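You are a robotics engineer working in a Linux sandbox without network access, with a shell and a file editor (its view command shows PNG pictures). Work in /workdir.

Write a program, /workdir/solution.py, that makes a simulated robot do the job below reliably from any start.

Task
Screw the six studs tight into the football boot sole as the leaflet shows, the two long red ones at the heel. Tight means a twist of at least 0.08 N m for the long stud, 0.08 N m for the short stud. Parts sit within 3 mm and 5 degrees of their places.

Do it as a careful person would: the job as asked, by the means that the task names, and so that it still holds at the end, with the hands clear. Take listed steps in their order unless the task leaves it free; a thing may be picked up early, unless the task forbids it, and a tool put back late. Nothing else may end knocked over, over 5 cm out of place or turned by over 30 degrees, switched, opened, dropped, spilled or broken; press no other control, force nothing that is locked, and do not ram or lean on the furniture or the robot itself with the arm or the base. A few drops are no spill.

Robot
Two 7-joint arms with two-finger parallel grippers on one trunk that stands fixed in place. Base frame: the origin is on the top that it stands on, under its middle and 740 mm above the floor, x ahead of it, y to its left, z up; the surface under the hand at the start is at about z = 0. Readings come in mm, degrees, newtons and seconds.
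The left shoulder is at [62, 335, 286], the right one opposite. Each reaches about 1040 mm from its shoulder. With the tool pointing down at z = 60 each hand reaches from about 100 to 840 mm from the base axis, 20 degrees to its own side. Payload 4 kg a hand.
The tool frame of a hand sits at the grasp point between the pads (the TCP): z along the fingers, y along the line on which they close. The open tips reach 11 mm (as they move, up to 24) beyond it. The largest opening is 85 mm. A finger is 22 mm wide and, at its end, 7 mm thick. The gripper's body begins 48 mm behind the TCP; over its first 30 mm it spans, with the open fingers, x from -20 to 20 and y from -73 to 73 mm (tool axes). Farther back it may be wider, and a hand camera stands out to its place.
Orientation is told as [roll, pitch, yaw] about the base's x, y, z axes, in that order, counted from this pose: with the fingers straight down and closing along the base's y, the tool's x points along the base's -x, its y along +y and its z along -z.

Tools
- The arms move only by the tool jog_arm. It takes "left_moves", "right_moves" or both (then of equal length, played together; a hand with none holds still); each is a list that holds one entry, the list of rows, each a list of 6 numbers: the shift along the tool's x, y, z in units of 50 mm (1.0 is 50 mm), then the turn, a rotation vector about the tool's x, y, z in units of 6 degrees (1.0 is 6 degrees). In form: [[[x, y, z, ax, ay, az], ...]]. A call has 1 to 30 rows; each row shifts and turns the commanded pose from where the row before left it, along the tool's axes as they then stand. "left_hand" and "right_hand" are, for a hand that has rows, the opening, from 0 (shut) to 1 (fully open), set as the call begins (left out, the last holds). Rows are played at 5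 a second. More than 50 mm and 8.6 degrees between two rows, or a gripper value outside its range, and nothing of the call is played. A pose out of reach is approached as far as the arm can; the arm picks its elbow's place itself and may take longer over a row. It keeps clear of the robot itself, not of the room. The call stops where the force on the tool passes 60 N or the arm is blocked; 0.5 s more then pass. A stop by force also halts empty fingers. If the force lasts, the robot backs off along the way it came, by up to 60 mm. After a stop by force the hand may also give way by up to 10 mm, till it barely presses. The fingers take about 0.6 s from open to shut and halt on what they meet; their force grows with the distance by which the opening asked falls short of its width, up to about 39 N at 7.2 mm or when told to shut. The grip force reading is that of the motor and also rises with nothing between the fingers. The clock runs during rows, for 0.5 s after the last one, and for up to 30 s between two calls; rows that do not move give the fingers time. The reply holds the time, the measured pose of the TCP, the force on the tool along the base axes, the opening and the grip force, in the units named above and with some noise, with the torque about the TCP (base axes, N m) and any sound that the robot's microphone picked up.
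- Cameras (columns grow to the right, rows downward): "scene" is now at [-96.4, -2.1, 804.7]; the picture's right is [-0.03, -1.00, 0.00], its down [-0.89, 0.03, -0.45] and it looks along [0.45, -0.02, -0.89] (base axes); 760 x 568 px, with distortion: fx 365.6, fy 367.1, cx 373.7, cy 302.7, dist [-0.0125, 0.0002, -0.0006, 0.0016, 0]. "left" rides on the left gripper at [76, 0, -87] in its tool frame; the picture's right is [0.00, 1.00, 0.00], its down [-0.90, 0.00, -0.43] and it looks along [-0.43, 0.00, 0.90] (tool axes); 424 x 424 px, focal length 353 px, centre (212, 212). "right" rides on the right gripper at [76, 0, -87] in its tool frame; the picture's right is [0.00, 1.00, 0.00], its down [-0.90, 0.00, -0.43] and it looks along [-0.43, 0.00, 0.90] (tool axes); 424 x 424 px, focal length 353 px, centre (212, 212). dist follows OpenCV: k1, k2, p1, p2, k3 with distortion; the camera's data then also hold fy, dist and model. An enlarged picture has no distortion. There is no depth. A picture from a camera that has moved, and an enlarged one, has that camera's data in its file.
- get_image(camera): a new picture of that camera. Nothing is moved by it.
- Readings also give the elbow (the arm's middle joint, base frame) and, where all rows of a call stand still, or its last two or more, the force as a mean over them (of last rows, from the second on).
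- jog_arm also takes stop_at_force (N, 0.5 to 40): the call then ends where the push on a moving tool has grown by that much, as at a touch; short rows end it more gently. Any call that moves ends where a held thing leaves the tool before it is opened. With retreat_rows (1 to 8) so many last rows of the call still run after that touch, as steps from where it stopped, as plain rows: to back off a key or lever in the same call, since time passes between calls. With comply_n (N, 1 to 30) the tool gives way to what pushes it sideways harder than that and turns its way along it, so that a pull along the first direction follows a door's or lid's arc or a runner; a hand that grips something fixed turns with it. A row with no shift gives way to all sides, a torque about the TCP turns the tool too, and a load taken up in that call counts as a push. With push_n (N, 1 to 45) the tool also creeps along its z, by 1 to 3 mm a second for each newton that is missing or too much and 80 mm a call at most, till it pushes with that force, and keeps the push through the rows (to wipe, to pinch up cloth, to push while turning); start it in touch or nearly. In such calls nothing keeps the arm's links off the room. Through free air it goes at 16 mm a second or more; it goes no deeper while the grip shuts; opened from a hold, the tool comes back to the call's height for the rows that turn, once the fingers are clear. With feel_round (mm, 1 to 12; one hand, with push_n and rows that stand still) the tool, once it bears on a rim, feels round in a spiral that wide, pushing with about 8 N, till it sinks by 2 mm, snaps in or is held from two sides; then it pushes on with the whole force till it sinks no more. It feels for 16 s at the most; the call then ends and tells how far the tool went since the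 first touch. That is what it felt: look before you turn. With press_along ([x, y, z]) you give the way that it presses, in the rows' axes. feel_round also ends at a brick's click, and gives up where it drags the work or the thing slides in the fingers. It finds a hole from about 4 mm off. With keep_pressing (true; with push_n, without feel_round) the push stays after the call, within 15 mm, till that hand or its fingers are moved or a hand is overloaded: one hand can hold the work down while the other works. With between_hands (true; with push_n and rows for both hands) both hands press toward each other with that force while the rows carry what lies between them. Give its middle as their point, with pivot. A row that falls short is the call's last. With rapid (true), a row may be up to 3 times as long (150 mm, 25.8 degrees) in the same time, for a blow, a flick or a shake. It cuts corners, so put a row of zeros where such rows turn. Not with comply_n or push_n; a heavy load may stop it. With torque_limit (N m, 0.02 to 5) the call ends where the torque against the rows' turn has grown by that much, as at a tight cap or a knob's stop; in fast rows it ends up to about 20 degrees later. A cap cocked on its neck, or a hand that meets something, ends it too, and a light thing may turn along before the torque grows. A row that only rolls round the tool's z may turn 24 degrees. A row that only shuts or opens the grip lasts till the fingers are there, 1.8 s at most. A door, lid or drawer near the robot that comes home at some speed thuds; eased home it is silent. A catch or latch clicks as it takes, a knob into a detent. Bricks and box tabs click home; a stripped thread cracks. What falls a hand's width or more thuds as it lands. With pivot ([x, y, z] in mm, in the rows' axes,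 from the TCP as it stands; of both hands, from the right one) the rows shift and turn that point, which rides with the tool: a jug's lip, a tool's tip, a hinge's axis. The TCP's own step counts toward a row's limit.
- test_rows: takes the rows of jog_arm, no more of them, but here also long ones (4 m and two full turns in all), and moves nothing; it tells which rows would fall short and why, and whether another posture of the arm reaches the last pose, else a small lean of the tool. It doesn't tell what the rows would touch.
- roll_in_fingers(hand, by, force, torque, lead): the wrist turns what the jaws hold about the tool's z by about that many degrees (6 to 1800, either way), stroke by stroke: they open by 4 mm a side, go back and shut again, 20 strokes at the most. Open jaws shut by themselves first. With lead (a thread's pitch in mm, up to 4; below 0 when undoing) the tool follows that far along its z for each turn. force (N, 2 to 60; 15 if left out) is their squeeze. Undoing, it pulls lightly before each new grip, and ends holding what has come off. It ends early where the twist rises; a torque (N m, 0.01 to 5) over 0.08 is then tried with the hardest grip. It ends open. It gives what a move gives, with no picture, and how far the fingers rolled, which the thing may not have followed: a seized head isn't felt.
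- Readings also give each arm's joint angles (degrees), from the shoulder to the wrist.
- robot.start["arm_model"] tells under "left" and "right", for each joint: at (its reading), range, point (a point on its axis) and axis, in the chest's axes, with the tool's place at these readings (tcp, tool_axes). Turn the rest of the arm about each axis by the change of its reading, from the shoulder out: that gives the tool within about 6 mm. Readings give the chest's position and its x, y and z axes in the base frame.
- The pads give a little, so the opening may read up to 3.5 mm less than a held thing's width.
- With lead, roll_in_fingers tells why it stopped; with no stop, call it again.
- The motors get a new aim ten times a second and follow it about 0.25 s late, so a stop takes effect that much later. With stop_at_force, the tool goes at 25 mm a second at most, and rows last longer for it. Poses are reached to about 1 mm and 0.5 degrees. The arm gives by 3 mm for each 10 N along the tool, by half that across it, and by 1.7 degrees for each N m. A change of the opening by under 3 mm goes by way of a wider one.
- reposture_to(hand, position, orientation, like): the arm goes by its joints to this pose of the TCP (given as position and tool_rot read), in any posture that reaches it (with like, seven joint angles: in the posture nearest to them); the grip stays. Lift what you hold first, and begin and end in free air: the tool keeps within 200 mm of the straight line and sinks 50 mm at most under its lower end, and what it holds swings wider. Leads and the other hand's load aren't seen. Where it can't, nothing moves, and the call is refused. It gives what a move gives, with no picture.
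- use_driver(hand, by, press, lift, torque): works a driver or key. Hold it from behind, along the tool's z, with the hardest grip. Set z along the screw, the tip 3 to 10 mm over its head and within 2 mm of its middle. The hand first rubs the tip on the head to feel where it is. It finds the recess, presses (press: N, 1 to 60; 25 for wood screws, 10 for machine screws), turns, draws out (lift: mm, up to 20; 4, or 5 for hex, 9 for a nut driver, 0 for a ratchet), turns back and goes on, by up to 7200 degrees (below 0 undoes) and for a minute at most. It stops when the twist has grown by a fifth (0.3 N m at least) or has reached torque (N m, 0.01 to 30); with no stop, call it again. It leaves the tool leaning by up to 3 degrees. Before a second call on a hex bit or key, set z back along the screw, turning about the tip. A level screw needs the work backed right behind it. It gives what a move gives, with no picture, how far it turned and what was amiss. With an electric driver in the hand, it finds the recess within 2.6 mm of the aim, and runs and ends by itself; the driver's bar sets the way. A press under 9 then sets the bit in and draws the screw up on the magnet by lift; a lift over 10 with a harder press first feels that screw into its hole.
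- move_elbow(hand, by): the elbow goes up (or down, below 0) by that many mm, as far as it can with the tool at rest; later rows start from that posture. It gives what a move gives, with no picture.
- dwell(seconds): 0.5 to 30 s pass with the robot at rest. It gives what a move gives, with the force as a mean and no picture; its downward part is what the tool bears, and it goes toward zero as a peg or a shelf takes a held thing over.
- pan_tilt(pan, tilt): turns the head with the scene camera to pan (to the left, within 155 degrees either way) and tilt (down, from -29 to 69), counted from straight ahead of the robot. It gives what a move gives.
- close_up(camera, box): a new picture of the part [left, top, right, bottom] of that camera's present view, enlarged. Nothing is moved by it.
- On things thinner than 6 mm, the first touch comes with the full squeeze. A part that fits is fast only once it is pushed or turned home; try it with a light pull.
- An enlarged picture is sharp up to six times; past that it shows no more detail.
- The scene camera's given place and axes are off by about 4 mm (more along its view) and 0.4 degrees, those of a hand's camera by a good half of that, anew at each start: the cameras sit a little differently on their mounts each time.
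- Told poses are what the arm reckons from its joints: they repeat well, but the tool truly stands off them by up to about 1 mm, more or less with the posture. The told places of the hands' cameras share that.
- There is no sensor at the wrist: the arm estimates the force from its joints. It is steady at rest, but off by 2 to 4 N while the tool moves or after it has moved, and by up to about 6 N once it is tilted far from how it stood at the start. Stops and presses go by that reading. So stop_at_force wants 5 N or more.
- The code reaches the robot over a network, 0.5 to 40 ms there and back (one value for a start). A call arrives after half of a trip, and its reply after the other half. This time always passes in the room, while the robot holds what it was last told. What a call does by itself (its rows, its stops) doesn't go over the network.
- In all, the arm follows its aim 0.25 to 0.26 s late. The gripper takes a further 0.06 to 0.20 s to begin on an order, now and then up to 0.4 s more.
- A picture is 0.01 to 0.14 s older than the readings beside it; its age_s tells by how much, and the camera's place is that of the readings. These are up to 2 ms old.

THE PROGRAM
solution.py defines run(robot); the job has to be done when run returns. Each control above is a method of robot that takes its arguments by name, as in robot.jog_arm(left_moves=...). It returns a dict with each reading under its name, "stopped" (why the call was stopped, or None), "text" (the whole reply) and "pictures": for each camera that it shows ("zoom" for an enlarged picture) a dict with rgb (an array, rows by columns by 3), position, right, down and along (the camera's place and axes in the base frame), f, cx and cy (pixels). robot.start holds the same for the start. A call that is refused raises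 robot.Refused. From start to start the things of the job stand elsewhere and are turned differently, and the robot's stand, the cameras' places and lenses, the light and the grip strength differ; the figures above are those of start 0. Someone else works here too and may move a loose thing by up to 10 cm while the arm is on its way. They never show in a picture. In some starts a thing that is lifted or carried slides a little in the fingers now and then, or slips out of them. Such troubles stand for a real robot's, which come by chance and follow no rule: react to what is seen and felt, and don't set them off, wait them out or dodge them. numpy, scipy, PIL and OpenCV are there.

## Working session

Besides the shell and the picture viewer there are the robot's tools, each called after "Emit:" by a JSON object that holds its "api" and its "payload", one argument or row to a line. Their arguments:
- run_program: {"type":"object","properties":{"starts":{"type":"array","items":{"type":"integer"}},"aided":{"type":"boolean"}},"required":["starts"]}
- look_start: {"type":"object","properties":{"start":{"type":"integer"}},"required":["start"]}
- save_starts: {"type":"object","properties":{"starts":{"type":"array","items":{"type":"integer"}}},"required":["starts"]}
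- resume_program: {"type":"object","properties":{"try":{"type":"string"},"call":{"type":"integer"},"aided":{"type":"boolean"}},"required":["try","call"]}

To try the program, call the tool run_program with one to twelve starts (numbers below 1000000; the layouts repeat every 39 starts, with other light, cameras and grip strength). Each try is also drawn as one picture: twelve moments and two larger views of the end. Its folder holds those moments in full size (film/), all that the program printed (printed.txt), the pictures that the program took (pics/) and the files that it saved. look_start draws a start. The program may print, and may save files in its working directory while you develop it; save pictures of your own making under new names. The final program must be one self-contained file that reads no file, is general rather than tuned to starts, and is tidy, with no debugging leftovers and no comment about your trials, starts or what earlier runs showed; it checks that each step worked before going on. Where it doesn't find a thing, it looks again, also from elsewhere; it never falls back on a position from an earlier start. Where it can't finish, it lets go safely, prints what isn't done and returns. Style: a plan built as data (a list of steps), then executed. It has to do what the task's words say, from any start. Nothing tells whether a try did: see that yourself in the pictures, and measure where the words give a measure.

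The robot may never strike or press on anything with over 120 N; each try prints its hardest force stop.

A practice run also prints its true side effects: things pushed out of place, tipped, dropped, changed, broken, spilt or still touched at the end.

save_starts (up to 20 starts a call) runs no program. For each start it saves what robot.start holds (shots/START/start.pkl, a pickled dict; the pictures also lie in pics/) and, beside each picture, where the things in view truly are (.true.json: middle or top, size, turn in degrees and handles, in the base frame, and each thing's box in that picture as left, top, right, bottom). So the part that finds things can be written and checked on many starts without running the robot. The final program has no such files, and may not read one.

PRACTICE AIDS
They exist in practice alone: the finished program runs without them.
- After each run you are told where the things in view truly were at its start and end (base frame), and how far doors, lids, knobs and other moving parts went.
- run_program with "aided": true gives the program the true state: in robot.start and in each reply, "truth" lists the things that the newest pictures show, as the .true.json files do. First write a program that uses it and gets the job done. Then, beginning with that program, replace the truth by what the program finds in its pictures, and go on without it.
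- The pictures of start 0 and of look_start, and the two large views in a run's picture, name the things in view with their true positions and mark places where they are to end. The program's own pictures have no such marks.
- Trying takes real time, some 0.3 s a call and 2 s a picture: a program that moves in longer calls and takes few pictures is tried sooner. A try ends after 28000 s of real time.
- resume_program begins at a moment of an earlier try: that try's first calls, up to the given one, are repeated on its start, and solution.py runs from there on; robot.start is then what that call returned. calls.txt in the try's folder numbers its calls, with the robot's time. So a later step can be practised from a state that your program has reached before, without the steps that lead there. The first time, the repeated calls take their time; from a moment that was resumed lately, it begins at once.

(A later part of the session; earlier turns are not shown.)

```bash
cd /workdir && cat src/d_view.py src/e_room.py
```

```text
# ---------------------------------------------------------------- pictures

class Camera:
    """A pinhole camera in the base frame."""

    def __init__(self, eye, axes, focal, centre, size):
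        self.eye, self.axes, self.focal = np.array(eye, float), np.array(axes, float), focal
        self.centre, self.size = np.array(centre) - 0.5, np.array(size)

    def project(self, points):
        local = (np.asarray(points) - self.eye) @ self.axes.T
        return self.centre + self.focal * local[..., :2] / np.maximum(local[..., 2:], 1)

    def shows(self, points, border=0):
        pixels = self.project(points)
        return ((pixels >= border) & (pixels <= self.size - 1 - border)).all(-1)

    def hit(self, pixel, point, normal=UP):
        """Where a pixel's ray meets the plane through the point."""
        ray = np.append((pixel - self.centre) / self.focal, 1) @ self.axes
        return self.eye + ray * ((point - self.eye) @ normal) / (ray @ normal)

    def scale(self, point):
        """Pixels per mm at a point."""
        return self.focal / max((point - self.eye) @ self.axes[2], 1)


class View(Camera):
    """An enlarged (and so undistorted) picture, with the means to lay edge models on it."""

    def __init__(self, picture, eye):
        self.rgb = picture["rgb"]
        super().__init__(eye, [picture[name] for name in ("right", "down", "along")], picture["f"],
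                         (picture["cx"], picture["cy"]), self.rgb.shape[1::-1])
        smooth = cv2.GaussianBlur(np.sqrt(self.rgb.astype(np.float32)), (0, 0), 1.1)
        self.slopes = [cv2.Sobel(smooth, -1, 1, 0) / 8, cv2.Sobel(smooth, -1, 0, 1) / 8]
        self.faint = 0.04 + 2.5 * float(np.median(np.linalg.norm(self.slopes[0], axis=-1)))

    def trace(self, edges, pose):
        """Pixels and picture normals of edge points."""
        pixels = self.project(carry(pose, edges[:, :3]))
        along = unit(self.project(carry(pose, edges[:, :3] + 0.01 * edges[:, 3:])) - pixels)
        return pixels, along[..., ::-1] * [1, -1]

    def nearest_edges(self, pixels, normals, reach):
        """For each pixel, the way along its normal to a picture edge, and how clear that edge is (0 to 1)."""
        steps = np.arange(-reach - 1, reach + 1.1, 0.5)
        places = (pixels[:, None] + steps[:, None] * normals[:, None]).astype(np.float32)
        dx, dy = (cv2.remap(slope, places, None, cv2.INTER_LINEAR) for slope in self.slopes)
        nx, ny = normals.T[:, :, None, None]
        across = np.linalg.norm(dx * nx + dy * ny, axis=-1)
        sideways = np.linalg.norm(dx * ny - dy * nx, axis=-1)
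        clear = across ** 2 / (across ** 2 + self.faint ** 2 + 4 * sideways ** 2)
        before, middle, after = across[:, :-2], across[:, 1:-1], across[:, 2:]
        peaks = (middle >= before) & (middle > after)
        merit = peaks * clear[:, 1:-1] * middle ** 0.25 * np.exp(-0.5 * (steps[1:-1] / reach) ** 2)
        best = np.arange(len(pixels)), merit.argmax(1)
        nudge = 0.25 * (before - after)[best] / np.minimum((before - 2 * middle + after)[best], -1e-6)
        return steps[1:-1][best[1]] + nudge.clip(-0.5, 0.5), (peaks * clear[:, 1:-1])[best]

    def refine(self, shape, guess, slack, reaches, blockers=()):
        """Fit a pose to the picture's edges. The slack gives the expected errors along and about the base axes.

        Returns the share of the shape's visible edges that the picture shows, and the pose.
        """
        def posed(change):
            return frame(guess[:3, 3] + change[:3],
                         Rotation.from_rotvec(change[3:], degrees=True).as_matrix() @ guess[:3, :3])

        change, stiffness = np.zeros(6), 1 / np.square(slack)
        for reach in reaches:
            edges = shape.seen(posed(change), self.eye, blockers)
            edges = edges[self.shows(carry(posed(change), edges[:, :3]), 3)]
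            if len(edges) < 20:
                return 0.0, guess
            pixels, normals = self.trace(edges, posed(change))
            gaps, clear = self.nearest_edges(pixels, normals, reach)
            moved = [self.project(carry(posed(change + 0.01 * e), edges[:, :3])) for e in np.eye(6)]
            rates = np.sum((moved - pixels) * normals, axis=-1).T / 0.01
            step = np.zeros(6)
            for tolerance in reach * np.array([0.6, 0.6, 0.3, 0.3]):
                weighted = rates.T * clear / (1 + ((gaps - rates @ step) / tolerance) ** 2)
                step = np.linalg.solve(weighted @ rates + np.diag(stiffness), weighted @ gaps - stiffness * change)
            change = change + step
        return float(np.mean(clear * np.exp(-((gaps - rates @ step) / 1.3) ** 2))), posed(change)

    def edge_maps(self, shrink):
        """Small, widened maps of the picture's edges, one for each of twelve directions."""
        dx, dy = self.slopes
        xx, xy, yy = (dx * dx).sum(-1), (dx * dy).sum(-1), (dy * dy).sum(-1)
        wide = cv2.GaussianBlur(xx + yy, (0, 0), 3)
        maps = []
        for c, s, _ in turn(2, np.arange(12) * 15)[:, :, 0].astype(np.float32):
            across = c * c * xx + 2 * c * s * xy + s * s * yy
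            clear = across / (across + 2 * self.faint ** 2 + 6 * (xx + yy - across) + 0.3 * wide)
            clear = cv2.dilate(clear, np.ones((shrink + 1 | 1,) * 2, np.uint8))
            maps.append(cv2.GaussianBlur(clear, (0, 0), 0.6 * shrink)[::shrink, ::shrink])
        return np.array(maps)

    def locate(self, shape, guesses, reach, slack, blockers=(), normal=UP, tries=6):
        """Slide each guess by up to reach in the plane with the normal, then refine the most promising ones."""
        scale = self.scale(guesses[0][:3, 3])
        shrink = max(1, round(scale / 2.5))
        span = int(reach * scale / shrink) + 1
        maps = np.pad(self.edge_maps(shrink), ((0, 0), (span, span), (span, span)))
        windows = np.lib.stride_tricks.sliding_window_view(maps, (2 * span + 1,) * 2, axis=(1, 2))
        found = []
        for guess in guesses:
            edges = shape.seen(guess, self.eye, blockers)
            edges = edges[self.shows(carry(guess, edges[:, :3]), shrink)]
            if len(edges) < 20:
                continue
            pixels, normals = self.trace(edges, guess)
            columns, rows = np.round(pixels / shrink).astype(int).T
            match = windows[np.round(heading(normals) / 15).astype(int) % 12, rows, columns].mean(0)
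            shift = (np.array(np.unravel_index(match.argmax(), match.shape))[::-1] - span) * shrink
            place = self.hit(self.project(guess[:3, 3]) + shift, guess[:3, 3], normal)
            found.append((match.max(), frame(place, guess[:3, :3])))
        found.sort(key=lambda entry: -entry[0])
        reaches = np.maximum(scale * np.array([0.9, 0.7, 0.5, 0.35, 0.25, 0.2]), 1.5)
        fits = [self.refine(shape, pose, slack, reaches, blockers) for _, pose in found[:tries]]
        return max(fits, key=lambda fit: fit[0], default=(0.0, guesses[0]))

    def search(self, shape, poses, step, slack, tries=4):
        """Like locate, for large shapes: try each of many poses that lie about a step apart."""
        scale = self.scale(poses[len(poses) // 2, :3, 3])
        shrink = max(1, round(0.4 * step * scale))
        maps = np.pad(self.edge_maps(shrink), ((0, 0), (1, 1), (1, 1)), constant_values=0.15)
        matches = []
        for batch in np.array_split(poses, len(poses) // 1000 + 1):
            pixels, normals = self.trace(shape.edges, batch)
            cells = np.clip(np.round(pixels / shrink) + 1, 0, np.array(maps.shape[:0:-1]) - 1).astype(int)
            matches.extend(maps[np.round(heading(normals) / 15).astype(int) % 12, cells[..., 1], cells[..., 0]].mean(1))
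        reaches = np.maximum(scale * step * np.array([0.8, 0.6, 0.4, 0.3, 0.2, 0.1]), 2.0)
        fits = [self.refine(shape, poses[i], slack, reaches) for i in np.argsort(matches)[::-1][:tries]]
        return max(fits, key=lambda fit: fit[0] * self.shows(carry(fit[1], shape.edges[:, :3])).mean())


# ---------------------------------------------------------------- what stands where

class Box:
    """A box with a rounded skin; every obstacle is made of these."""

    def __init__(self, pose, low, high, skin=0.0):
        self.pose, self.half, self.skin = pose @ frame(np.add(low, high) / 2), np.subtract(high, low) / 2, skin

    def gap(self, columns):
        back, half = inverse(self.pose).astype(np.float32), self.half[:, None].astype(np.float32)
        beyond = np.abs(back[:3, :3] @ columns + back[:3, 3:]) - half
        return np.sqrt(np.square(beyond.clip(0)).sum(0)) + np.minimum(beyond.max(0), 0) - self.skin

    def solid(self):
        return placed(self.pose, block(-self.half - self.skin, self.half + self.skin))


def rod(start, end, radius):
    return Box(frame(start, onto(UP, end - start)), (0, 0, 0), (0, 0, distance(start, end)), radius)


def gaps(points, boxes, limit):
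    """Each point's way to the nearest box, up to the limit."""
    columns = np.ascontiguousarray(points.reshape(-1, 3).T, np.float32)
    nearest = np.full(columns.shape[1], limit, np.float32)
    if len(nearest):
        low, high = columns.min(1), columns.max(1)
        for box in boxes:
            if box.gap((low + high)[:, None] / 2)[0] < distance(low, high) / 2 + limit:
                np.minimum(nearest, box.gap(columns), out=nearest)
    return nearest.reshape(points.shape[:-1])


@dataclass(eq=False)
class Stud:
    """A loose stud. Until it has been measured from close by, only its rough place is known."""
    kind: str
    pose: np.ndarray
    measured: bool = False

    @property
    def middle(self):
        return self.pose[:3, 3] + self.pose[:3, 2] * (HEX_TOP[self.kind] / 2 - 1)

    def box(self):
        return Box(self.pose, (0, 0, 1), (0, 0, HEX_TOP[self.kind] - 4.5), FLANGE_RADIUS + (1 if self.measured else 8))


@dataclass
class Room:
    """The table (by its corner between the two walls) and the things on it."""
    corner: np.ndarray = None
    leaflet: np.ndarray = None
    sole: np.ndarray = None
    boards: list = field(default_factory=list)
    studs: list = field(default_factory=list)
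    seated: dict = field(default_factory=dict)

    def socket(self, name):
        return carry(self.sole, [[*SOCKETS[name], SOCKET_HEIGHT]])[0]

    def holders(self):
        return [board @ frame([x, y, 0]) for board in self.boards for x, y in HOLDERS]

    def inside_table(self, points):
        """The way from points to the table's nearest edge."""
        from_corner = self.corner[:2] - points[..., :2]
        return np.minimum(from_corner, TABLE_SIZE - from_corner).min(-1)

    def screens(self):
        """The leaflet and the mast of the robot's head, which can both hide a part of the table."""
        face = self.leaflet @ frame(rotation=turn(1, np.degrees(np.arctan2(LEAFLET_LEAN, LEAFLET_HEIGHT))))
        return [Box(face, (0, -LEAFLET_HALF, 0), (15, LEAFLET_HALF, np.hypot(LEAFLET_LEAN, LEAFLET_HEIGHT)), 12),
                Box(self.leaflet, (40, -LEAFLET_HALF, 0), (200, LEAFLET_HALF, 70), 12),
                Box(frame(), (-130, -25, 0), (60, 25, 280), 20)]

    def furniture(self):
        """The screens, the two walls, the shelf past the table's right end and the robot's head."""
        corner, far = frame(self.corner), 3000
        return self.screens() + [
            Box(corner, (0, -far, -far), (far, far, far), 10), Box(corner, (-far, 0, -far), (far, far, far), 10),
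            Box(corner, (-500, -far, -far), (far, -TABLE_SIZE[1], far), 5),
            Box(frame(), (-150, -25, 0), (-10, 25, 850), 20)]

    def sole_boxes(self):
        spans = [(-120, 120, -55, 55, 10), (-136, 136, -25, 30, SOLE_HEIGHT), (-128, 122, -36, 35, SOLE_HEIGHT),
                 (10, 108, -50, 50, SOLE_HEIGHT)]
        return [Box(self.sole, (x0, y0, 0), (x1, y1, top)) for x0, x1, y0, y1, top in spans if self.sole is not None]

    def supports(self):
        """What a stud can rest on."""
        half = HOLDER_HALF
        return ([Box(frame(), (-3000, -3000, -500), (3000, 3000, 0))] + self.sole_boxes()
                + [Box(board, (-BOARD_HALF[0], -BOARD_HALF[1], 0), (*BOARD_HALF, BOARD_HEIGHT)) for board in self.boards]
                + [Box(holder, (-half, -half, 0), (half, half, HOLDER_HEIGHT)) for holder in self.holders()])

    def height(self, points):
        """The height of the highest support under each point."""
        heights = np.zeros(len(points))
        for box in self.supports()[1:]:
            over = (np.abs(carry(inverse(box.pose), points)[:, :2]) < box.half[:2]).all(1)
            heights = np.maximum(heights, over * (box.pose[2, 3] + box.half[2]))
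        return heights

    def obstacles(self, but=None):
        """Everything but the given loose stud, or the stud in the given socket."""
        seated = [Stud(kind, frame(self.socket(name)), True) for name, kind in self.seated.items() if name != but]
        return self.furniture() + self.supports() + [stud.box() for stud in self.studs + seated if stud is not but]
```

```bash
cd /workdir && cat src/f_plan.py
```

```text
# ---------------------------------------------------------------- the hand's form and its grasps

def mirrored(rows):
    return np.unique([(x, side * y, *rest) for x, y, *rest in rows for side in (-1, 1)], axis=0)


def pad_points():
    """Points on the fingers, from nearly shut on a stud to the work opening."""
    inner, tip = WORK_OPENING / 2, fingertip(2 * FLAT_RADIUS)
    ends = itertools.product(np.linspace(-PAD_HALF_WIDTH, PAD_HALF_WIDTH, 5),
                             (FLAT_RADIUS, inner, inner + 4.2, inner + 8.4), [tip])
    shafts = [(x, y, tip - back) for back in (9, 18, 28, PAD_LENGTH) for x in (-PAD_HALF_WIDTH, 0, PAD_HALF_WIDTH)
              for y in (FLAT_RADIUS, inner + 7 + back / 5)]
    return mirrored([*ends, *shafts])


def body_balls():
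    """Balls (x, y, z, radius) that cover the knuckles, the gripper's body, its cameras and the wrist."""
    knuckles = [(x, y, z, 12) for x in (-8, 8) for z, ys in ((-25, (10, 32)), (-48, (20, 52)), (-70, (20, 55)))
                for y in ys]
    return mirrored(knuckles + [(0, 30, -90, 20), (-44, 12, -92, 13), (-44, 12, -114, 13), (79, 0, -101, 25),
                                (50, 0, -115, 20), (65, 0, -151, 20), (65, 30, -151, 20), (0, 0, -112, 40),
                                (0, 0, -145, 44), (0, 0, -190, 47), (0, 0, -240, 52), (0, 0, -305, 58)])


PAD_POINTS, BODY_BALLS = pad_points(), body_balls()


def way_up(tools):
    """How far the hand has to rise before it may travel."""
    body = (carry(tools, BODY_BALLS[:, :3])[..., 2] - BODY_BALLS[:, 3]).min(-1)
    return TRAVEL_HEIGHT + 15 - np.minimum(body, carry(tools, PAD_POINTS)[..., 2].min(-1))


def pad_depth(grasps, points):
    """How far inside the pads' outline points of a stud lie."""
    local = carry(inverse(grasps), points)
    return np.minimum(PAD_HALF_WIDTH - np.abs(local[..., 0]), fingertip(2 * FLAT_RADIUS) - local[..., 2])


def hex_grasps(top, radius, slant):
    """Grasps that close along y on the hexagon and keep off the flange, with their costs."""
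    rotation, tip = FINGERS_DOWN @ turn(1, slant), fingertip(2 * FLAT_RADIUS)
    chord = np.sqrt(FLANGE_RADIUS ** 2 - radius ** 2)
    flange = [(x * share, 0, z) for x in np.linspace(-chord, chord, 9) for share, z in ((1, 1.4), (0.6, FLANGE_TOP))]
    face = list(itertools.product((-1.5, 0, 1.5), [0], np.linspace(FLANGE_TOP, top, 18)))
    for aside in np.arange(-15, 15.1, 1.5):
        ends = np.array([(aside, 0, z) for z in np.arange(28, -8, -0.25)])
        grasps = frame(ends - tip * rotation[:, 2], rotation)
        clear = np.minimum.accumulate(-pad_depth(grasps, flange).max(1))
        for wanted in (1.2, 3.0, 4.8):
            grasp = grasps[max(np.sum(clear >= wanted) - 1, 0)]
            hold = (top - FLANGE_TOP) * np.mean(pad_depth(grasp, face) > 0)
            overhang = max(0.0, -carry(grasp, PAD_POINTS)[:, 2].min())
            if hold >= 2.9 and overhang < 4.5:
                yield grasp, 6 / hold + 0.15 * overhang + 0.02 * abs(aside) + 0.5 * (radius > FLAT_RADIUS)


def rim_grasps(slant):
    """Grasps on the flange's rim; they serve only to lay a stud down anew."""
    rotation, tip = FINGERS_DOWN @ turn(1, slant), fingertip(2 * FLAT_RADIUS)
    for aside, depth in itertools.product((-7, 0, 7), (3, 6)):
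        yield frame(0.6 * UP - rotation @ [aside, 0, tip - depth], rotation), 2 + 3 / depth + 0.03 * abs(aside)


def grasp_table(top):
    """The tool's poses in the stud's frame, their costs and their families, which differ in the approach."""
    rows = []
    for slant in [*range(-170, -100, 10), *range(-100, 100, 5), *range(100, 181, 10)]:
        choices = [(range(0, 360, 60), hex_grasps(top, FLAT_RADIUS, slant)),
                   (range(30, 360, 60), hex_grasps(top, CORNER_RADIUS, slant)), (range(0, 360, 30), rim_grasps(slant))]
        for way, (azimuths, grasps) in enumerate(choices):
            rows += [(frame(rotation=turn(2, azimuth)) @ grasp, cost, (way, slant, azimuth))
                     for grasp, cost in grasps for azimuth in azimuths]
    return [np.array(column) for column in zip(*rows)]


GRASPS = {kind: grasp_table(top) for kind, top in HEX_TOP.items()}


def best_of_each(costs, families):
    """The index of the cheapest workable member of each family, cheapest first."""
    order = np.argsort(costs)[:np.isfinite(costs).sum()]
    return order[np.sort(np.unique(families[order], axis=0, return_index=True)[1])] if len(order) else order


def crowding(gap, ease):
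    """Nothing with room to spare, one at a touch, and infinite beyond."""
    return np.where(gap > 0, (1 - np.minimum(gap, ease) / ease) ** 2, np.inf)


# ---------------------------------------------------------------- planning

@dataclass
class Stroke:
    """A hand comes down on a goal: the joints to start from, and the tool's pose at the bottom."""
    cost: float = np.inf
    hand: str = None
    joints: np.ndarray = None
    tool: np.ndarray = None
    goal: np.ndarray = None


def cheapest(strokes):
    return min(strokes, key=lambda stroke: stroke.cost, default=Stroke())


class Planner:
    """Chooses postures, grasps and routes. One arm works while the other one is parked."""

    def __init__(self, arms, room, joints):
        self.arms, self.room, self.joints = arms, room, joints
        self.random = np.random.default_rng(0)

    def arm_boxes(self, hand, joints):
        places, tool = self.arms[hand].chain(joints)
        return [self.column(hand), rod(places[1], places[3], 60), rod(places[3], places[5], 55),
                rod(places[5], tool[:3, 3], 70)]

    def column(self, hand):
        foot = self.arms[hand].foot
        return rod(foot * [1, 1, 0], foot + self.arms[hand].links[0] * UP, 56)

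    def hand_gaps(self, hand, tools, boxes):
        """The room round the fingers, and round the rest of the hand."""
        boxes = boxes + [self.column(hand)]
        body = gaps(carry(tools, BODY_BALLS[:, :3]), boxes, 90) - BODY_BALLS[:, 3]
        return gaps(carry(tools, PAD_POINTS), boxes, 30).min(-1), body.min(-1)

    def arm_gap(self, hand, joints, boxes):
        """The room round the upper arm and forearm, also towards their own hand."""
        places, tool = self.arms[hand].chain(joints)
        upper = np.linspace(places[..., 1, :], places[..., 3, :], 6, axis=-2)
        fore = np.linspace(places[..., 3, :], places[..., 5, :], 5, axis=-2)
        outside = gaps(np.concatenate([upper[..., 2:, :], fore], -2), boxes, 200).min(-1) - 60
        hand_balls = carry(tool, [(0, 0, 0), (0, 0, -70), (55, 0, -105), (45, 0, -150)])
        return np.minimum(outside, distance(upper[..., None, :, :], hand_balls[..., None, :]).min((-1, -2)) - 95)

    def postures(self, hand, paths, boxes):
        """For each path of tool poses, the cost of the best posture that can follow it, and its first joints."""
        arm = self.arms[hand]
        joints = np.stack([arm.solve(paths, third, bend) for third in range(-90, 91, 15) for bend in (1, -1)], 1)
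        slack = arm.slack(joints)
        slack[..., 3] = np.minimum(slack[..., 3], joints[..., 3] - 15) * 2
        with np.errstate(invalid="ignore"):
            workable = (slack > 8).all((2, 3)) & (np.abs(np.diff(joints, axis=2)) < 70).all((2, 3))
        chosen = joints[workable]
        costs = np.full(workable.shape, np.inf)
        costs[workable] = (crowding(slack[workable].min(1) - 8, 25).sum(1) + np.abs(chosen[:, 0, 2]) / 200
                           + 3 * crowding(np.abs(chosen[..., 5]).min(1) - 8, 25)
                           + 2 * crowding(self.arm_gap(hand, chosen, boxes).min(1) - 15, 70)
                           + np.abs(chosen[:, 0] - self.joints(hand)).max(1) / 600)
        return costs.min(1), joints[np.arange(len(paths)), costs.argmin(1), 0]

    def others(self, hand, but=None):
        return self.room.obstacles(but) + self.arm_boxes(HANDS[hand == "left"], PARKED)

    def strokes(self, hand, tools, goals, extra=0.0, swing=0.0, but=None, seeing=True):
        """Rate ways to come down to tool poses, with the goal in sight, and then to swing clockwise about it."""
        boxes, pivots = self.others(hand, but), np.broadcast_to(goals, tools.shape)[:, :3, 3]
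        sight = pivots - carry(tools, [CAMERA_PLACE])[:, 0] - HOVER * UP
        tilts = angle_between(tools[:, :3, 2], -UP)
        costs = extra + np.where(tilts < 96, tilts / 45, np.inf)
        if seeing:
            costs += crowding(70 - angle_between(sight, -UP), 25)
            costs += crowding(27 - angle_between(sight, tools[:, :3, :3] @ CAMERA_AXES[2]), 3)
        angles = np.linspace(0, swing, int(np.ceil(swing / 25)) + 1)
        paths = np.stack([tools] + [swung(tools, pivots, turn(2, -angle)) for angle in angles], 1)
        for k in range(1, paths.shape[1]):
            live = np.isfinite(costs)
            pads, body = self.hand_gaps(hand, paths[live, k], boxes)
            costs[live] += (2 * crowding(pads - 0.7, 3) + 2 * crowding(body - 3, 20)) / len(angles)
        live = np.flatnonzero(np.isfinite(costs))
        paths[live, 0, 2, 3] += np.maximum(way_up(tools[live]), HOVER + 15)
        posture_costs, joints = self.postures(hand, paths[live], boxes)
        total = costs[live] + posture_costs + crowding(self.hand_gaps(hand, paths[live, 0], boxes)[1] - 5, 20)
        return {i: Stroke(cost, hand, first, tools[i], np.broadcast_to(goals, tools.shape)[i])
                for i, cost, first in zip(live, total, joints) if np.isfinite(cost)}

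    def viewpoint(self, hand, point, away):
        """A posture from which the hand's camera sees a point over the fingertips."""
        turns = [turn(2, yaw) @ FINGERS_DOWN @ turn(1, pitch) @ turn(0, roll)
                 for yaw in range(0, 360, 20) for pitch in (-15, 0, 15, 30, 45) for roll in (-25, 0, 25)]
        sight = turn(1, -15) @ UP
        tools = frame(point - np.array(turns) @ (CAMERA_PLACE + away * sight), np.array(turns))
        costs, joints = self.postures(hand, tools[:, None], self.others(hand))
        costs += ((angle_between(tools[:, :3, :3] @ sight, -UP) - 15) / 15) ** 2
        costs += crowding(np.minimum(*self.hand_gaps(hand, tools, self.others(hand) + [self.lid()])) - 8, 20)
        eyes = carry(tools, [CAMERA_PLACE])[:, 0]
        tall = self.room.furniture() + self.room.sole_boxes() + [self.column(side) for side in HANDS]
        costs += 3 * crowding(gaps(np.linspace(point + 25 * UP, eyes, 12), tall, 30).min(0), 20).clip(0, 2)
        best = costs.argmin()
        return Stroke(costs[best], hand, joints[best], tools[best])

    def pickups(self, hand, stud, but=None):
        """The best stroke for each family of grasps, cheapest first, and the families."""
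        grasps, costs, families = GRASPS[stud.kind]
        tools = stud.pose @ grasps
        live = np.flatnonzero(tools[:, 2, 2] < -0.25)
        boxes = self.room.obstacles(but or stud)
        room = np.concatenate([gaps(carry(tools[batch], PAD_POINTS), boxes, 4).min(1)
                               for batch in np.array_split(live, 24)])
        live = live[best_of_each(costs[live] + 2 * crowding(room - 0.7, 3), families[live])]
        strokes = self.strokes(hand, tools[live], stud.pose, costs[live], but=but or stud)
        return sorted(((stroke, families[live[i]]) for i, stroke in strokes.items()), key=lambda pair: pair[0].cost)

    def seating(self, hand, held, socket, but=None):
        """The best stroke that sets a stud, held so in the tool's frame, on a socket and starts its thread."""
        goals = frame(self.room.socket(socket) + (THREAD_LENGTH - 1) * UP, turn(2, np.arange(0, 360, 10)))
        return cheapest(self.strokes(hand, goals @ inverse(held), goals, swing=CATCH_TURN, but=but).values())

    def rolling(self, hand, stud, socket):
        """The best stroke that takes a seated stud by its flats and leaves room for the wrist's swing."""
        tools = stud @ frame([0, 0, fingertip(2 * FLAT_RADIUS) + FLANGE_TOP + 1.6], turn(2, np.arange(0, 360, 60)))
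        tools = tools @ frame(rotation=FINGERS_DOWN)
        return cheapest(self.strokes(hand, tools, stud, swing=ROLL_STROKE, but=socket).values())

    def direct(self, stud, sockets, but=None):
        """The cheapest way to take a stud straight to one of the sockets: its cost, the pickup and the socket."""
        best = np.inf, Stroke(), None
        for hand in HANDS:
            tried = set()
            for pickup, (way, slant, _) in self.pickups(hand, stud, but):
                if way == 2 or slant in tried or pickup.cost > best[0]:
                    continue
                tried.add(slant)
                for socket in sockets:
                    held = inverse(pickup.tool) @ stud.pose
                    cost = pickup.cost + self.seating(hand, held, socket, but or stud).cost
                    if cost < best[0]:
                        best = cost, pickup, socket
        return best

    def rests(self, kind, sockets, but):
        """Poses on free parts of the table, standing or lying, each with the cost of going on from there."""
        places = flat_poses(np.arange(160, 600, 40), np.arange(-520, 560, 40))[:, :3, 3]
        things = [box for box in self.room.obstacles(but) if box.pose[2, 3] >= 0] + [self.column(h) for h in HANDS]
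        merits = np.minimum(gaps(places + 10 * UP, things, 130), self.room.inside_table(places))
        merits = np.where(merits > 45, merits - distance(places, (400, 0, 0)) / 8, -np.inf)
        rests = []
        while len(rests) < 27 and np.isfinite(merits.max()):
            place = places[merits.argmax()]
            merits[distance(places, place) < 170] = -np.inf
            rests.append(frame(place + THREAD_LENGTH * UP))
            rests += [frame(place + 9.6 * UP, turn(2, yaw) @ turn(1, LYING_TILT[kind]) @ turn(2, 90))
                      for yaw in range(0, 360, 45)]
        return [(pose, self.direct(Stud(kind, pose, True), sockets, but)[0]) for pose in rests]

    def laying(self, hand, held, rests, but=None):
        """The best stroke that puts a held stud down on one of the rests."""
        spins = frame(rotation=turn(2, np.arange(0, 360, 15)))
        goals = np.concatenate([shifted(pose @ spins, UP * (1.5 if pose[2, 2] < 0.9 else -0.3)) for pose, _ in rests])
        onward = np.repeat([cost for _, cost in rests], len(spins))
        return cheapest(self.strokes(hand, goals @ inverse(held), goals, onward, but=but, seeing=False).values())

    def relayed(self, stud, rests):
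        """The cheapest way to take a stud to a rest first: its cost and the pickup."""
        best = np.inf, Stroke()
        for hand in HANDS:
            tried = set()
            for pickup, (way, slant, _) in self.pickups(hand, stud):
                if (way, slant) not in tried and pickup.cost < best[0]:
                    tried.add((way, slant))
                    cost = pickup.cost + self.laying(hand, inverse(pickup.tool) @ stud.pose, rests, stud).cost
                    best = min(best, (cost, pickup), key=lambda option: option[0])
        return best

    def lid(self):
        return Box(frame(), (-3000, -3000, -500), (3000, 3000, TRAVEL_HEIGHT))

    def route(self, hand, goal, holding):
        """Joint waypoints to the goal. A held stud stays low and over the table if that can be done."""
        arm, start, other = self.arms[hand], self.joints(hand), HANDS[hand == "left"]
        boxes = self.room.furniture() + self.arm_boxes(other, self.joints(other))

        def clearance(joints):
            tools = arm.chain(joints)[1]
            room = np.minimum(np.minimum(*self.hand_gaps(hand, tools, boxes + [self.lid()])),
                              self.arm_gap(hand, joints, boxes) - 10)
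            if holding:
                room = np.minimum(room, np.minimum(self.room.inside_table(tools[:, :3, 3]) - 50, 380 - tools[:, 2, 3]))
            return np.minimum(room, arm.slack(joints).min(1) * 4)

        needed = min(15.0, clearance(np.array([start, goal])).min() - 2)
        middles = start + self.random.choice([0, 0.25, 0.5, 0.75, 1], (3000, 1)) * (goal - start)
        nodes = middles + self.random.normal(size=(3000, 7)) * self.random.uniform(5, 50, (3000, 1))
        nodes = np.vstack([start, goal, nodes[clearance(nodes) > 20][:250]])
        lengths = np.linalg.norm((nodes[:, None] - nodes) * [2, 3, 1.5, 2, 1, 1, 0.7], axis=-1) + 40
        checked = set()
        for _ in range(1500):
            before, path = dijkstra(lengths, indices=1, return_predecessors=True)[1], [0]
            while path[-1] != 1 and before[path[-1]] >= 0:
                path.append(before[path[-1]])
            if path[-1] != 1:
                break
            for a, b in set(zip(path, path[1:])) - checked:
                steps = np.linspace(nodes[a], nodes[b], int(np.abs(nodes[a] - nodes[b]).max() / 2) + 2)
                if clearance(steps).min() < needed:
                    lengths[a, b] = lengths[b, a] = 0
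                    break
                checked.add((a, b))
            else:
                return [leg for a, b in zip(path, path[1:]) for leg in self.legs(arm, nodes[a], nodes[b])]
        if holding:
            return self.route(hand, goal, False)
        raise Trouble(f"the {hand} arm has no free way")

    def legs(self, arm, start, goal):
        """Split a joint move until the tool keeps near the straight line on each leg, as reposture_to wants."""
        way = arm.chain(np.linspace(start, goal, 21))[1][:, :3, 3]
        if (distance(way, np.linspace(way[0], way[-1], 21)).max() < 150
                and way[:, 2].min() > min(way[0, 2], way[-1, 2]) - 35):
            return [goal]
        return self.legs(arm, start, (start + goal) / 2) + self.legs(arm, (start + goal) / 2, goal)
```

```bash
cd /workdir && cat src/g_find.py src/h_body.py
```

```text
# ---------------------------------------------------------------- finding things in pictures

FLAT_SLACK = (10, 10, 0.01, 0.01, 0.01, 3)


def find_table(view):
    return view.search(TABLE_SHAPE, flat_poses(np.arange(520, 960, 10), np.arange(380, 900, 10)), 10, FLAT_SLACK)


def find_leaflet(view, corner):
    poses = flat_poses(corner[0] - np.arange(120, 440, 12), corner[1] - np.arange(190, 1000, 14), np.arange(-21, 22, 3))
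    return view.search(LEAFLET_SHAPE, poses, 14, FLAT_SLACK)


def balanced(view):
    """The picture's three colours, with the cast taken out."""
    rgb = cv2.GaussianBlur(view.rgb, (0, 0), 1.0).astype(np.float32) + 4
    ratios = (rgb / rgb[..., 1:2]).reshape(-1, 3)[::7]
    greyish = ratios[np.abs(ratios - 1).max(1) < 0.16]
    return np.moveaxis(rgb / (np.median(greyish, axis=0) if len(greyish) > 500 else 1), -1, 0)


def colour_masks(view):
    r, g, b = balanced(view)
    return {"red": (r > 1.9 * g) & (r > 1.7 * b) & (g < 1.35 * b), "teal": (g > 1.25 * r) & (b > 1.15 * r),
            "tan": (r > 1.1 * g) & (r < 1.8 * g) & (g > 1.18 * b)}


def patches(view, mask, height, least, most):
    """The middle pixels of a mask's patches whose size, at that height, is in the range (mm²); largest first."""
    _, _, stats, middles = cv2.connectedComponentsWithStats(mask.astype(np.uint8))
    sized = [(area / view.scale(view.hit(middle, height * UP)) ** 2, middle)
             for area, middle in zip(stats[1:, cv2.CC_STAT_AREA], middles[1:]) if area > 8]
    return [middle for area, middle in sorted(sized, key=lambda entry: -entry[0]) if least < area < most]


def find_anchored(view, shape, pixels, anchors, height):
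    """Fit a level shape, given that one of its anchors shows at one of the pixels."""
    spins = turn(2, np.arange(0, 360, 3))
    poses = [frame(view.hit(pixel, height * UP) - spins @ [*anchor, height], spins)
             for pixel in pixels for anchor in anchors]
    if not poses:
        return 0.0, None
    score, pose = view.search(shape, np.concatenate(poses), 7, FLAT_SLACK)
    return score * min(1.0, 2 * view.shows(carry(pose, shape.edges[:, :3])).mean()), pose


def on_table(view, room, pixels, height):
    """Those of the pixels that look on the table, not on the furniture."""
    places = np.reshape([view.hit(pixel, height * UP) for pixel in pixels], (-1, 3))
    free = ~hidden(places, view.eye, [box.solid() for box in room.screens()]) & (room.inside_table(places) > 10)
    return [pixel for pixel, keep in zip(pixels, free) if keep]


def find_sole(view, room):
    masks = colour_masks(view)
    pixels = on_table(view, room, patches(view, masks["teal"] | masks["red"], SOCKET_HEIGHT, 110, 520), SOCKET_HEIGHT)
    return find_anchored(view, SOLE_SHAPE, pixels[:12], SOCKETS.values(), SOCKET_HEIGHT)


def find_boards(view, room):
    """Scores and poses of the boards in a picture."""
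    pixels = on_table(view, room, patches(view, colour_masks(view)["tan"], HOLDER_HEIGHT, 1000, 2800), HOLDER_HEIGHT)
    boards = []
    for pixel in pixels:
        if all(distance(view.hit(pixel, HOLDER_HEIGHT * UP), pose[:3, 3]) > 90 for _, pose in boards):
            score, pose = find_anchored(view, BOARD_SHAPE, [pixel], HOLDERS, HOLDER_HEIGHT)
            boards += [(score, pose)] * (score > 0.35)
    return boards


def sole_mask(view, room, grow):
    """Where the sole shows, grown by that many mm."""
    mask = np.zeros(view.rgb.shape[:2], np.uint8)
    if room.sole is None:
        return mask > 0
    for height in (SOLE_HEIGHT, SOLE_HEIGHT - 8)[:1 + (grow > 0)]:
        corners = view.project(carry(room.sole, [(x, y, height) for x, y in SOLE_OUTLINE]))
        cv2.fillPoly(mask, [corners.clip(-5000, 5000).astype(np.int32)], 1)
    size = int(2 * abs(grow) * min(view.scale(room.sole[:3, 3]), 3)) | 1
    return (cv2.dilate if grow > 0 else cv2.erode)(mask, np.ones((size, size), np.uint8)) > 0


def find_spots(view, room, blockers):
    """Rough places of what look like loose studs: red patches, and grey ones that stand out from their ground."""
    scale = view.scale(view.hit(view.size / 2, 10 * UP))
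    colours = balanced(view)
    light, grey = colours.mean(0), np.ptp(colours, axis=0) < 0.2 * colours.max(0)
    ground = cv2.medianBlur(light.clip(0, 255).astype(np.uint8), int(50 * scale) | 1)
    red = colour_masks(view)["red"]
    on_sole = sole_mask(view, room, -3) & (light < 0.72 * ground) & (colours[1] < 1.03 * colours[0])
    silver = grey & np.where(sole_mask(view, room, 3), on_sole, light > 1.2 * ground)
    silver &= cv2.dilate(red.astype(np.uint8), np.ones((int(6 * scale) | 1,) * 2, np.uint8)) == 0
    joiner = cv2.getStructuringElement(cv2.MORPH_ELLIPSE, (int(7 * scale) | 1,) * 2)
    thinner = cv2.getStructuringElement(cv2.MORPH_ELLIPSE, (int(4 * scale) | 1,) * 2)
    spots = []
    for kind, mask in (("long", red), ("short", silver)):
        mask = cv2.morphologyEx(cv2.morphologyEx(mask.astype(np.uint8), cv2.MORPH_CLOSE, joiner), cv2.MORPH_OPEN, thinner)
        for pixel in on_table(view, room, patches(view, mask, 15, 35, 900), 15):
            ray = np.array([view.hit(pixel, z * UP) for z in range(70, 9, -1)])
            middle = ray[np.argmax(ray[:, 2] - room.height(ray) < 10.5)]
            taken = any(distance(middle[:2], room.socket(name)[:2]) < 17 for name in room.seated)
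            if not taken and not hidden(middle[None], view.eye, blockers)[0]:
                spots.append(Stud(kind, frame(middle - UP * (HEX_TOP[kind] / 2 - 1))))
    return spots


def resting_turns():
    """Ways in which a loose stud may rest: upright, upside down, lying or leaning."""
    ways = [(0, 360, 10), (180, 360, 10), (100, 15, 30), (48, 20, 20), (24, 30, 20), (74, 30, 30), (126, 30, 30)]
    return np.array([turn(2, yaw) @ turn(1, tilt) @ turn(2, spin) for tilt, yaw_step, spin_step in ways
                     for yaw in range(0, 360, yaw_step) for spin in range(0, 60, spin_step)])


def slid_to_height(pose, eye, point, height):
    """Slide a pose along the line of sight until its point is at the height."""
    return shifted(pose, (point - eye) * (height - point[2]) / (point - eye)[2])


def measure_loose(view, room, spot, blockers):
    """Fit a stud at a spot, and set it down on what it most likely rests on."""
    shape, turns = STUD_SHAPES[spot.kind], resting_turns()
    guesses = frame(spot.middle - turns[:, :, 2] * (HEX_TOP[spot.kind] / 2 - 1), turns)
    score, pose = view.locate(shape, guesses, 9, (3, 3, 3, 10, 10, 10), blockers, tries=14)
    tilt = angle_between(pose[:3, 2], UP)
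    if tilt < 5 or tilt > 175:
        pose = swung(pose, Stud(spot.kind, pose).middle, onto(pose[:3, 2], UP * np.sign(pose[2, 2])))
    ends = [(0, 0, -THREAD_LENGTH), (0, 0, HEX_TOP[spot.kind] + DOME_HEIGHT)]
    points = carry(pose, np.vstack([shape.edges[:, :3], ends]))
    lowest = points[points[:, 2].argmin()]
    level = room.height(lowest[None])[0]
    if level == HOLDER_HEIGHT and tilt < 5 and any(distance(lowest[:2], h[:2, 3]) < 5 for h in room.holders()):
        level -= THREAD_LENGTH
    if abs(lowest[2] - level) < 6:
        pose = slid_to_height(pose, view.eye, lowest, level)
    return score, Stud(spot.kind, pose, True)


# ---------------------------------------------------------------- the robot's controls

class Body:
    """Moves and pictures in terms of poses."""

    def __init__(self, robot):
        self.robot, self.readings = robot, robot.start
        self.arms = {hand: Arm(robot.start["arm_model"][hand], np.array(robot.start["chest position"]))
                     for hand in HANDS}
        self.pictures = robot.start["pictures"]
        self.camera_places = {hand: CAMERA_PLACE for hand in HANDS}

    def order(self, control, **arguments):
        try:
            reply = getattr(self.robot, control)(**arguments)
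        except self.robot.Refused as refusal:
            raise Trouble(f"{control} was refused: {refusal}")
        if "left_position" in reply:
            self.readings = reply
        return reply

    def tool(self, hand):
        rotation = Rotation.from_euler("xyz", self.readings[hand + "_tool_rot"], degrees=True).as_matrix()
        return frame(self.readings[hand + "_position"], rotation @ FINGERS_DOWN)

    def joints(self, hand):
        return np.array(self.readings[hand + "_joint angles"])

    def opening(self, hand):
        return self.readings[hand + "_grip_width"]

    def swing_to(self, hand, joints):
        tool = self.arms[hand].chain(joints)[1]
        with warnings.catch_warnings():
            warnings.simplefilter("ignore")
            angles = Rotation.from_matrix(tool[:3, :3] @ FINGERS_DOWN).as_euler("xyz", degrees=True)
        reply = self.order("reposture_to", hand=hand, position=tool[:3, 3].tolist(), orientation=angles.tolist(),
                           like=joints.tolist())
        if reply["stopped"] or distance(self.tool(hand)[:3, 3], tool[:3, 3]) > 15:
            raise Trouble(f"the {hand} arm did not arrive: {reply['stopped']}")

    def jog(self, hand, *poses, step=15.0, guard=None):
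        """Move the tool through poses, in steps of at most that many mm, and let it settle."""
        rows, at = [], self.tool(hand)
        for pose in poses:
            change = inverse(at) @ pose
            spin = Rotation.from_matrix(change[:3, :3]).as_rotvec(degrees=True)
            count = int(max(distance(change[:3, 3], 0) / step, distance(spin, 0) / 7)) + 1
            for i in range(count):
                done = Rotation.from_rotvec(spin * i / count, degrees=True).as_matrix()
                rows.append([*(change[:3, 3] @ done / count / 50), *(spin / count / 6)])
            at = pose
        rows = np.array(rows + [[0.0] * 6] * 2).tolist()
        for first in range(0, len(rows), 30):
            limits = {"stop_at_force": guard} if guard else {}
            reply = self.order("jog_arm", **{hand + "_moves": [rows[first:first + 30]]}, **limits)
            if reply["stopped"]:
                raise Trouble(f"the {hand} hand was stopped: {reply['stopped']}")

    def set_opening(self, hand, opening):
        self.order("jog_arm", **{hand + "_moves": [[[0.0] * 6] * 4], hand + "_hand": opening / FULL_OPENING})
        return self.opening(hand)

    def enlarge(self, name, camera, point, half):
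        """An enlarged picture of a point's surroundings, or of the whole view if no point is given."""
        box = [0, 0, *camera.size]
        if point is not None:
            reach = np.minimum(max(half * camera.scale(point) / camera.size[1], 1 / 12), 0.5) * camera.size
            middle = np.clip(camera.project(point), reach, camera.size - reach)
            box = [*(middle - reach), *(middle + reach)]
        return self.order("close_up", camera=name, box=[int(value) for value in box])["pictures"]["zoom"]

    def camera(self, name, eye, axes):
        lens = self.pictures[name]
        return Camera(eye, axes, lens["f"], (lens["cx"], lens["cy"]), lens["rgb"].shape[1::-1])

    def hand_camera(self, hand):
        tool = self.tool(hand)
        return self.camera(hand, carry(tool, [self.camera_places[hand]])[0], CAMERA_AXES @ tool[:3, :3].T)

    def look(self, hand, point=None, half=24.0):
        camera = self.hand_camera(hand)
        return View(self.enlarge(hand, camera, point, half), camera.eye)

    def look_from_head(self, point=None, half=290.0):
        lens = self.pictures["scene"]
        camera = self.camera("scene", lens["position"], [lens[name] for name in ("right", "down", "along")])
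        picture = self.enlarge("scene", camera, point, half)
        return View(picture, picture["position"])

    def turn_head(self, pan, tilt):
        self.order("pan_tilt", pan=pan, tilt=tilt)
        self.pictures = {**self.pictures, **self.order("get_image", camera="scene")["pictures"]}

    def finger_solids(self, hand):
        tool = self.tool(hand)
        return pad_solids(tool, self.opening(hand)) + [placed(tool, block((-22, -70, -90), (22, 70, -10)))]

    def calibrate(self, hand):
        """Find where the hand's camera really sits from how the open pads show in its picture."""
        tool = self.tool(hand)
        view = self.look(hand, carry(tool, [(0, 0, 0)])[0], 56)
        score, seen = view.locate(PADS_SHAPE, [tool], 6, (3, 3, 3, 0.01, 0.01, 0.01), normal=view.axes[2])
        place = self.camera_places[hand] - (inverse(tool) @ seen)[:3, 3]
        if score > 0.5 and distance(place, CAMERA_PLACE) < 8:
            self.camera_places[hand] = place
        return score > 0.5
```

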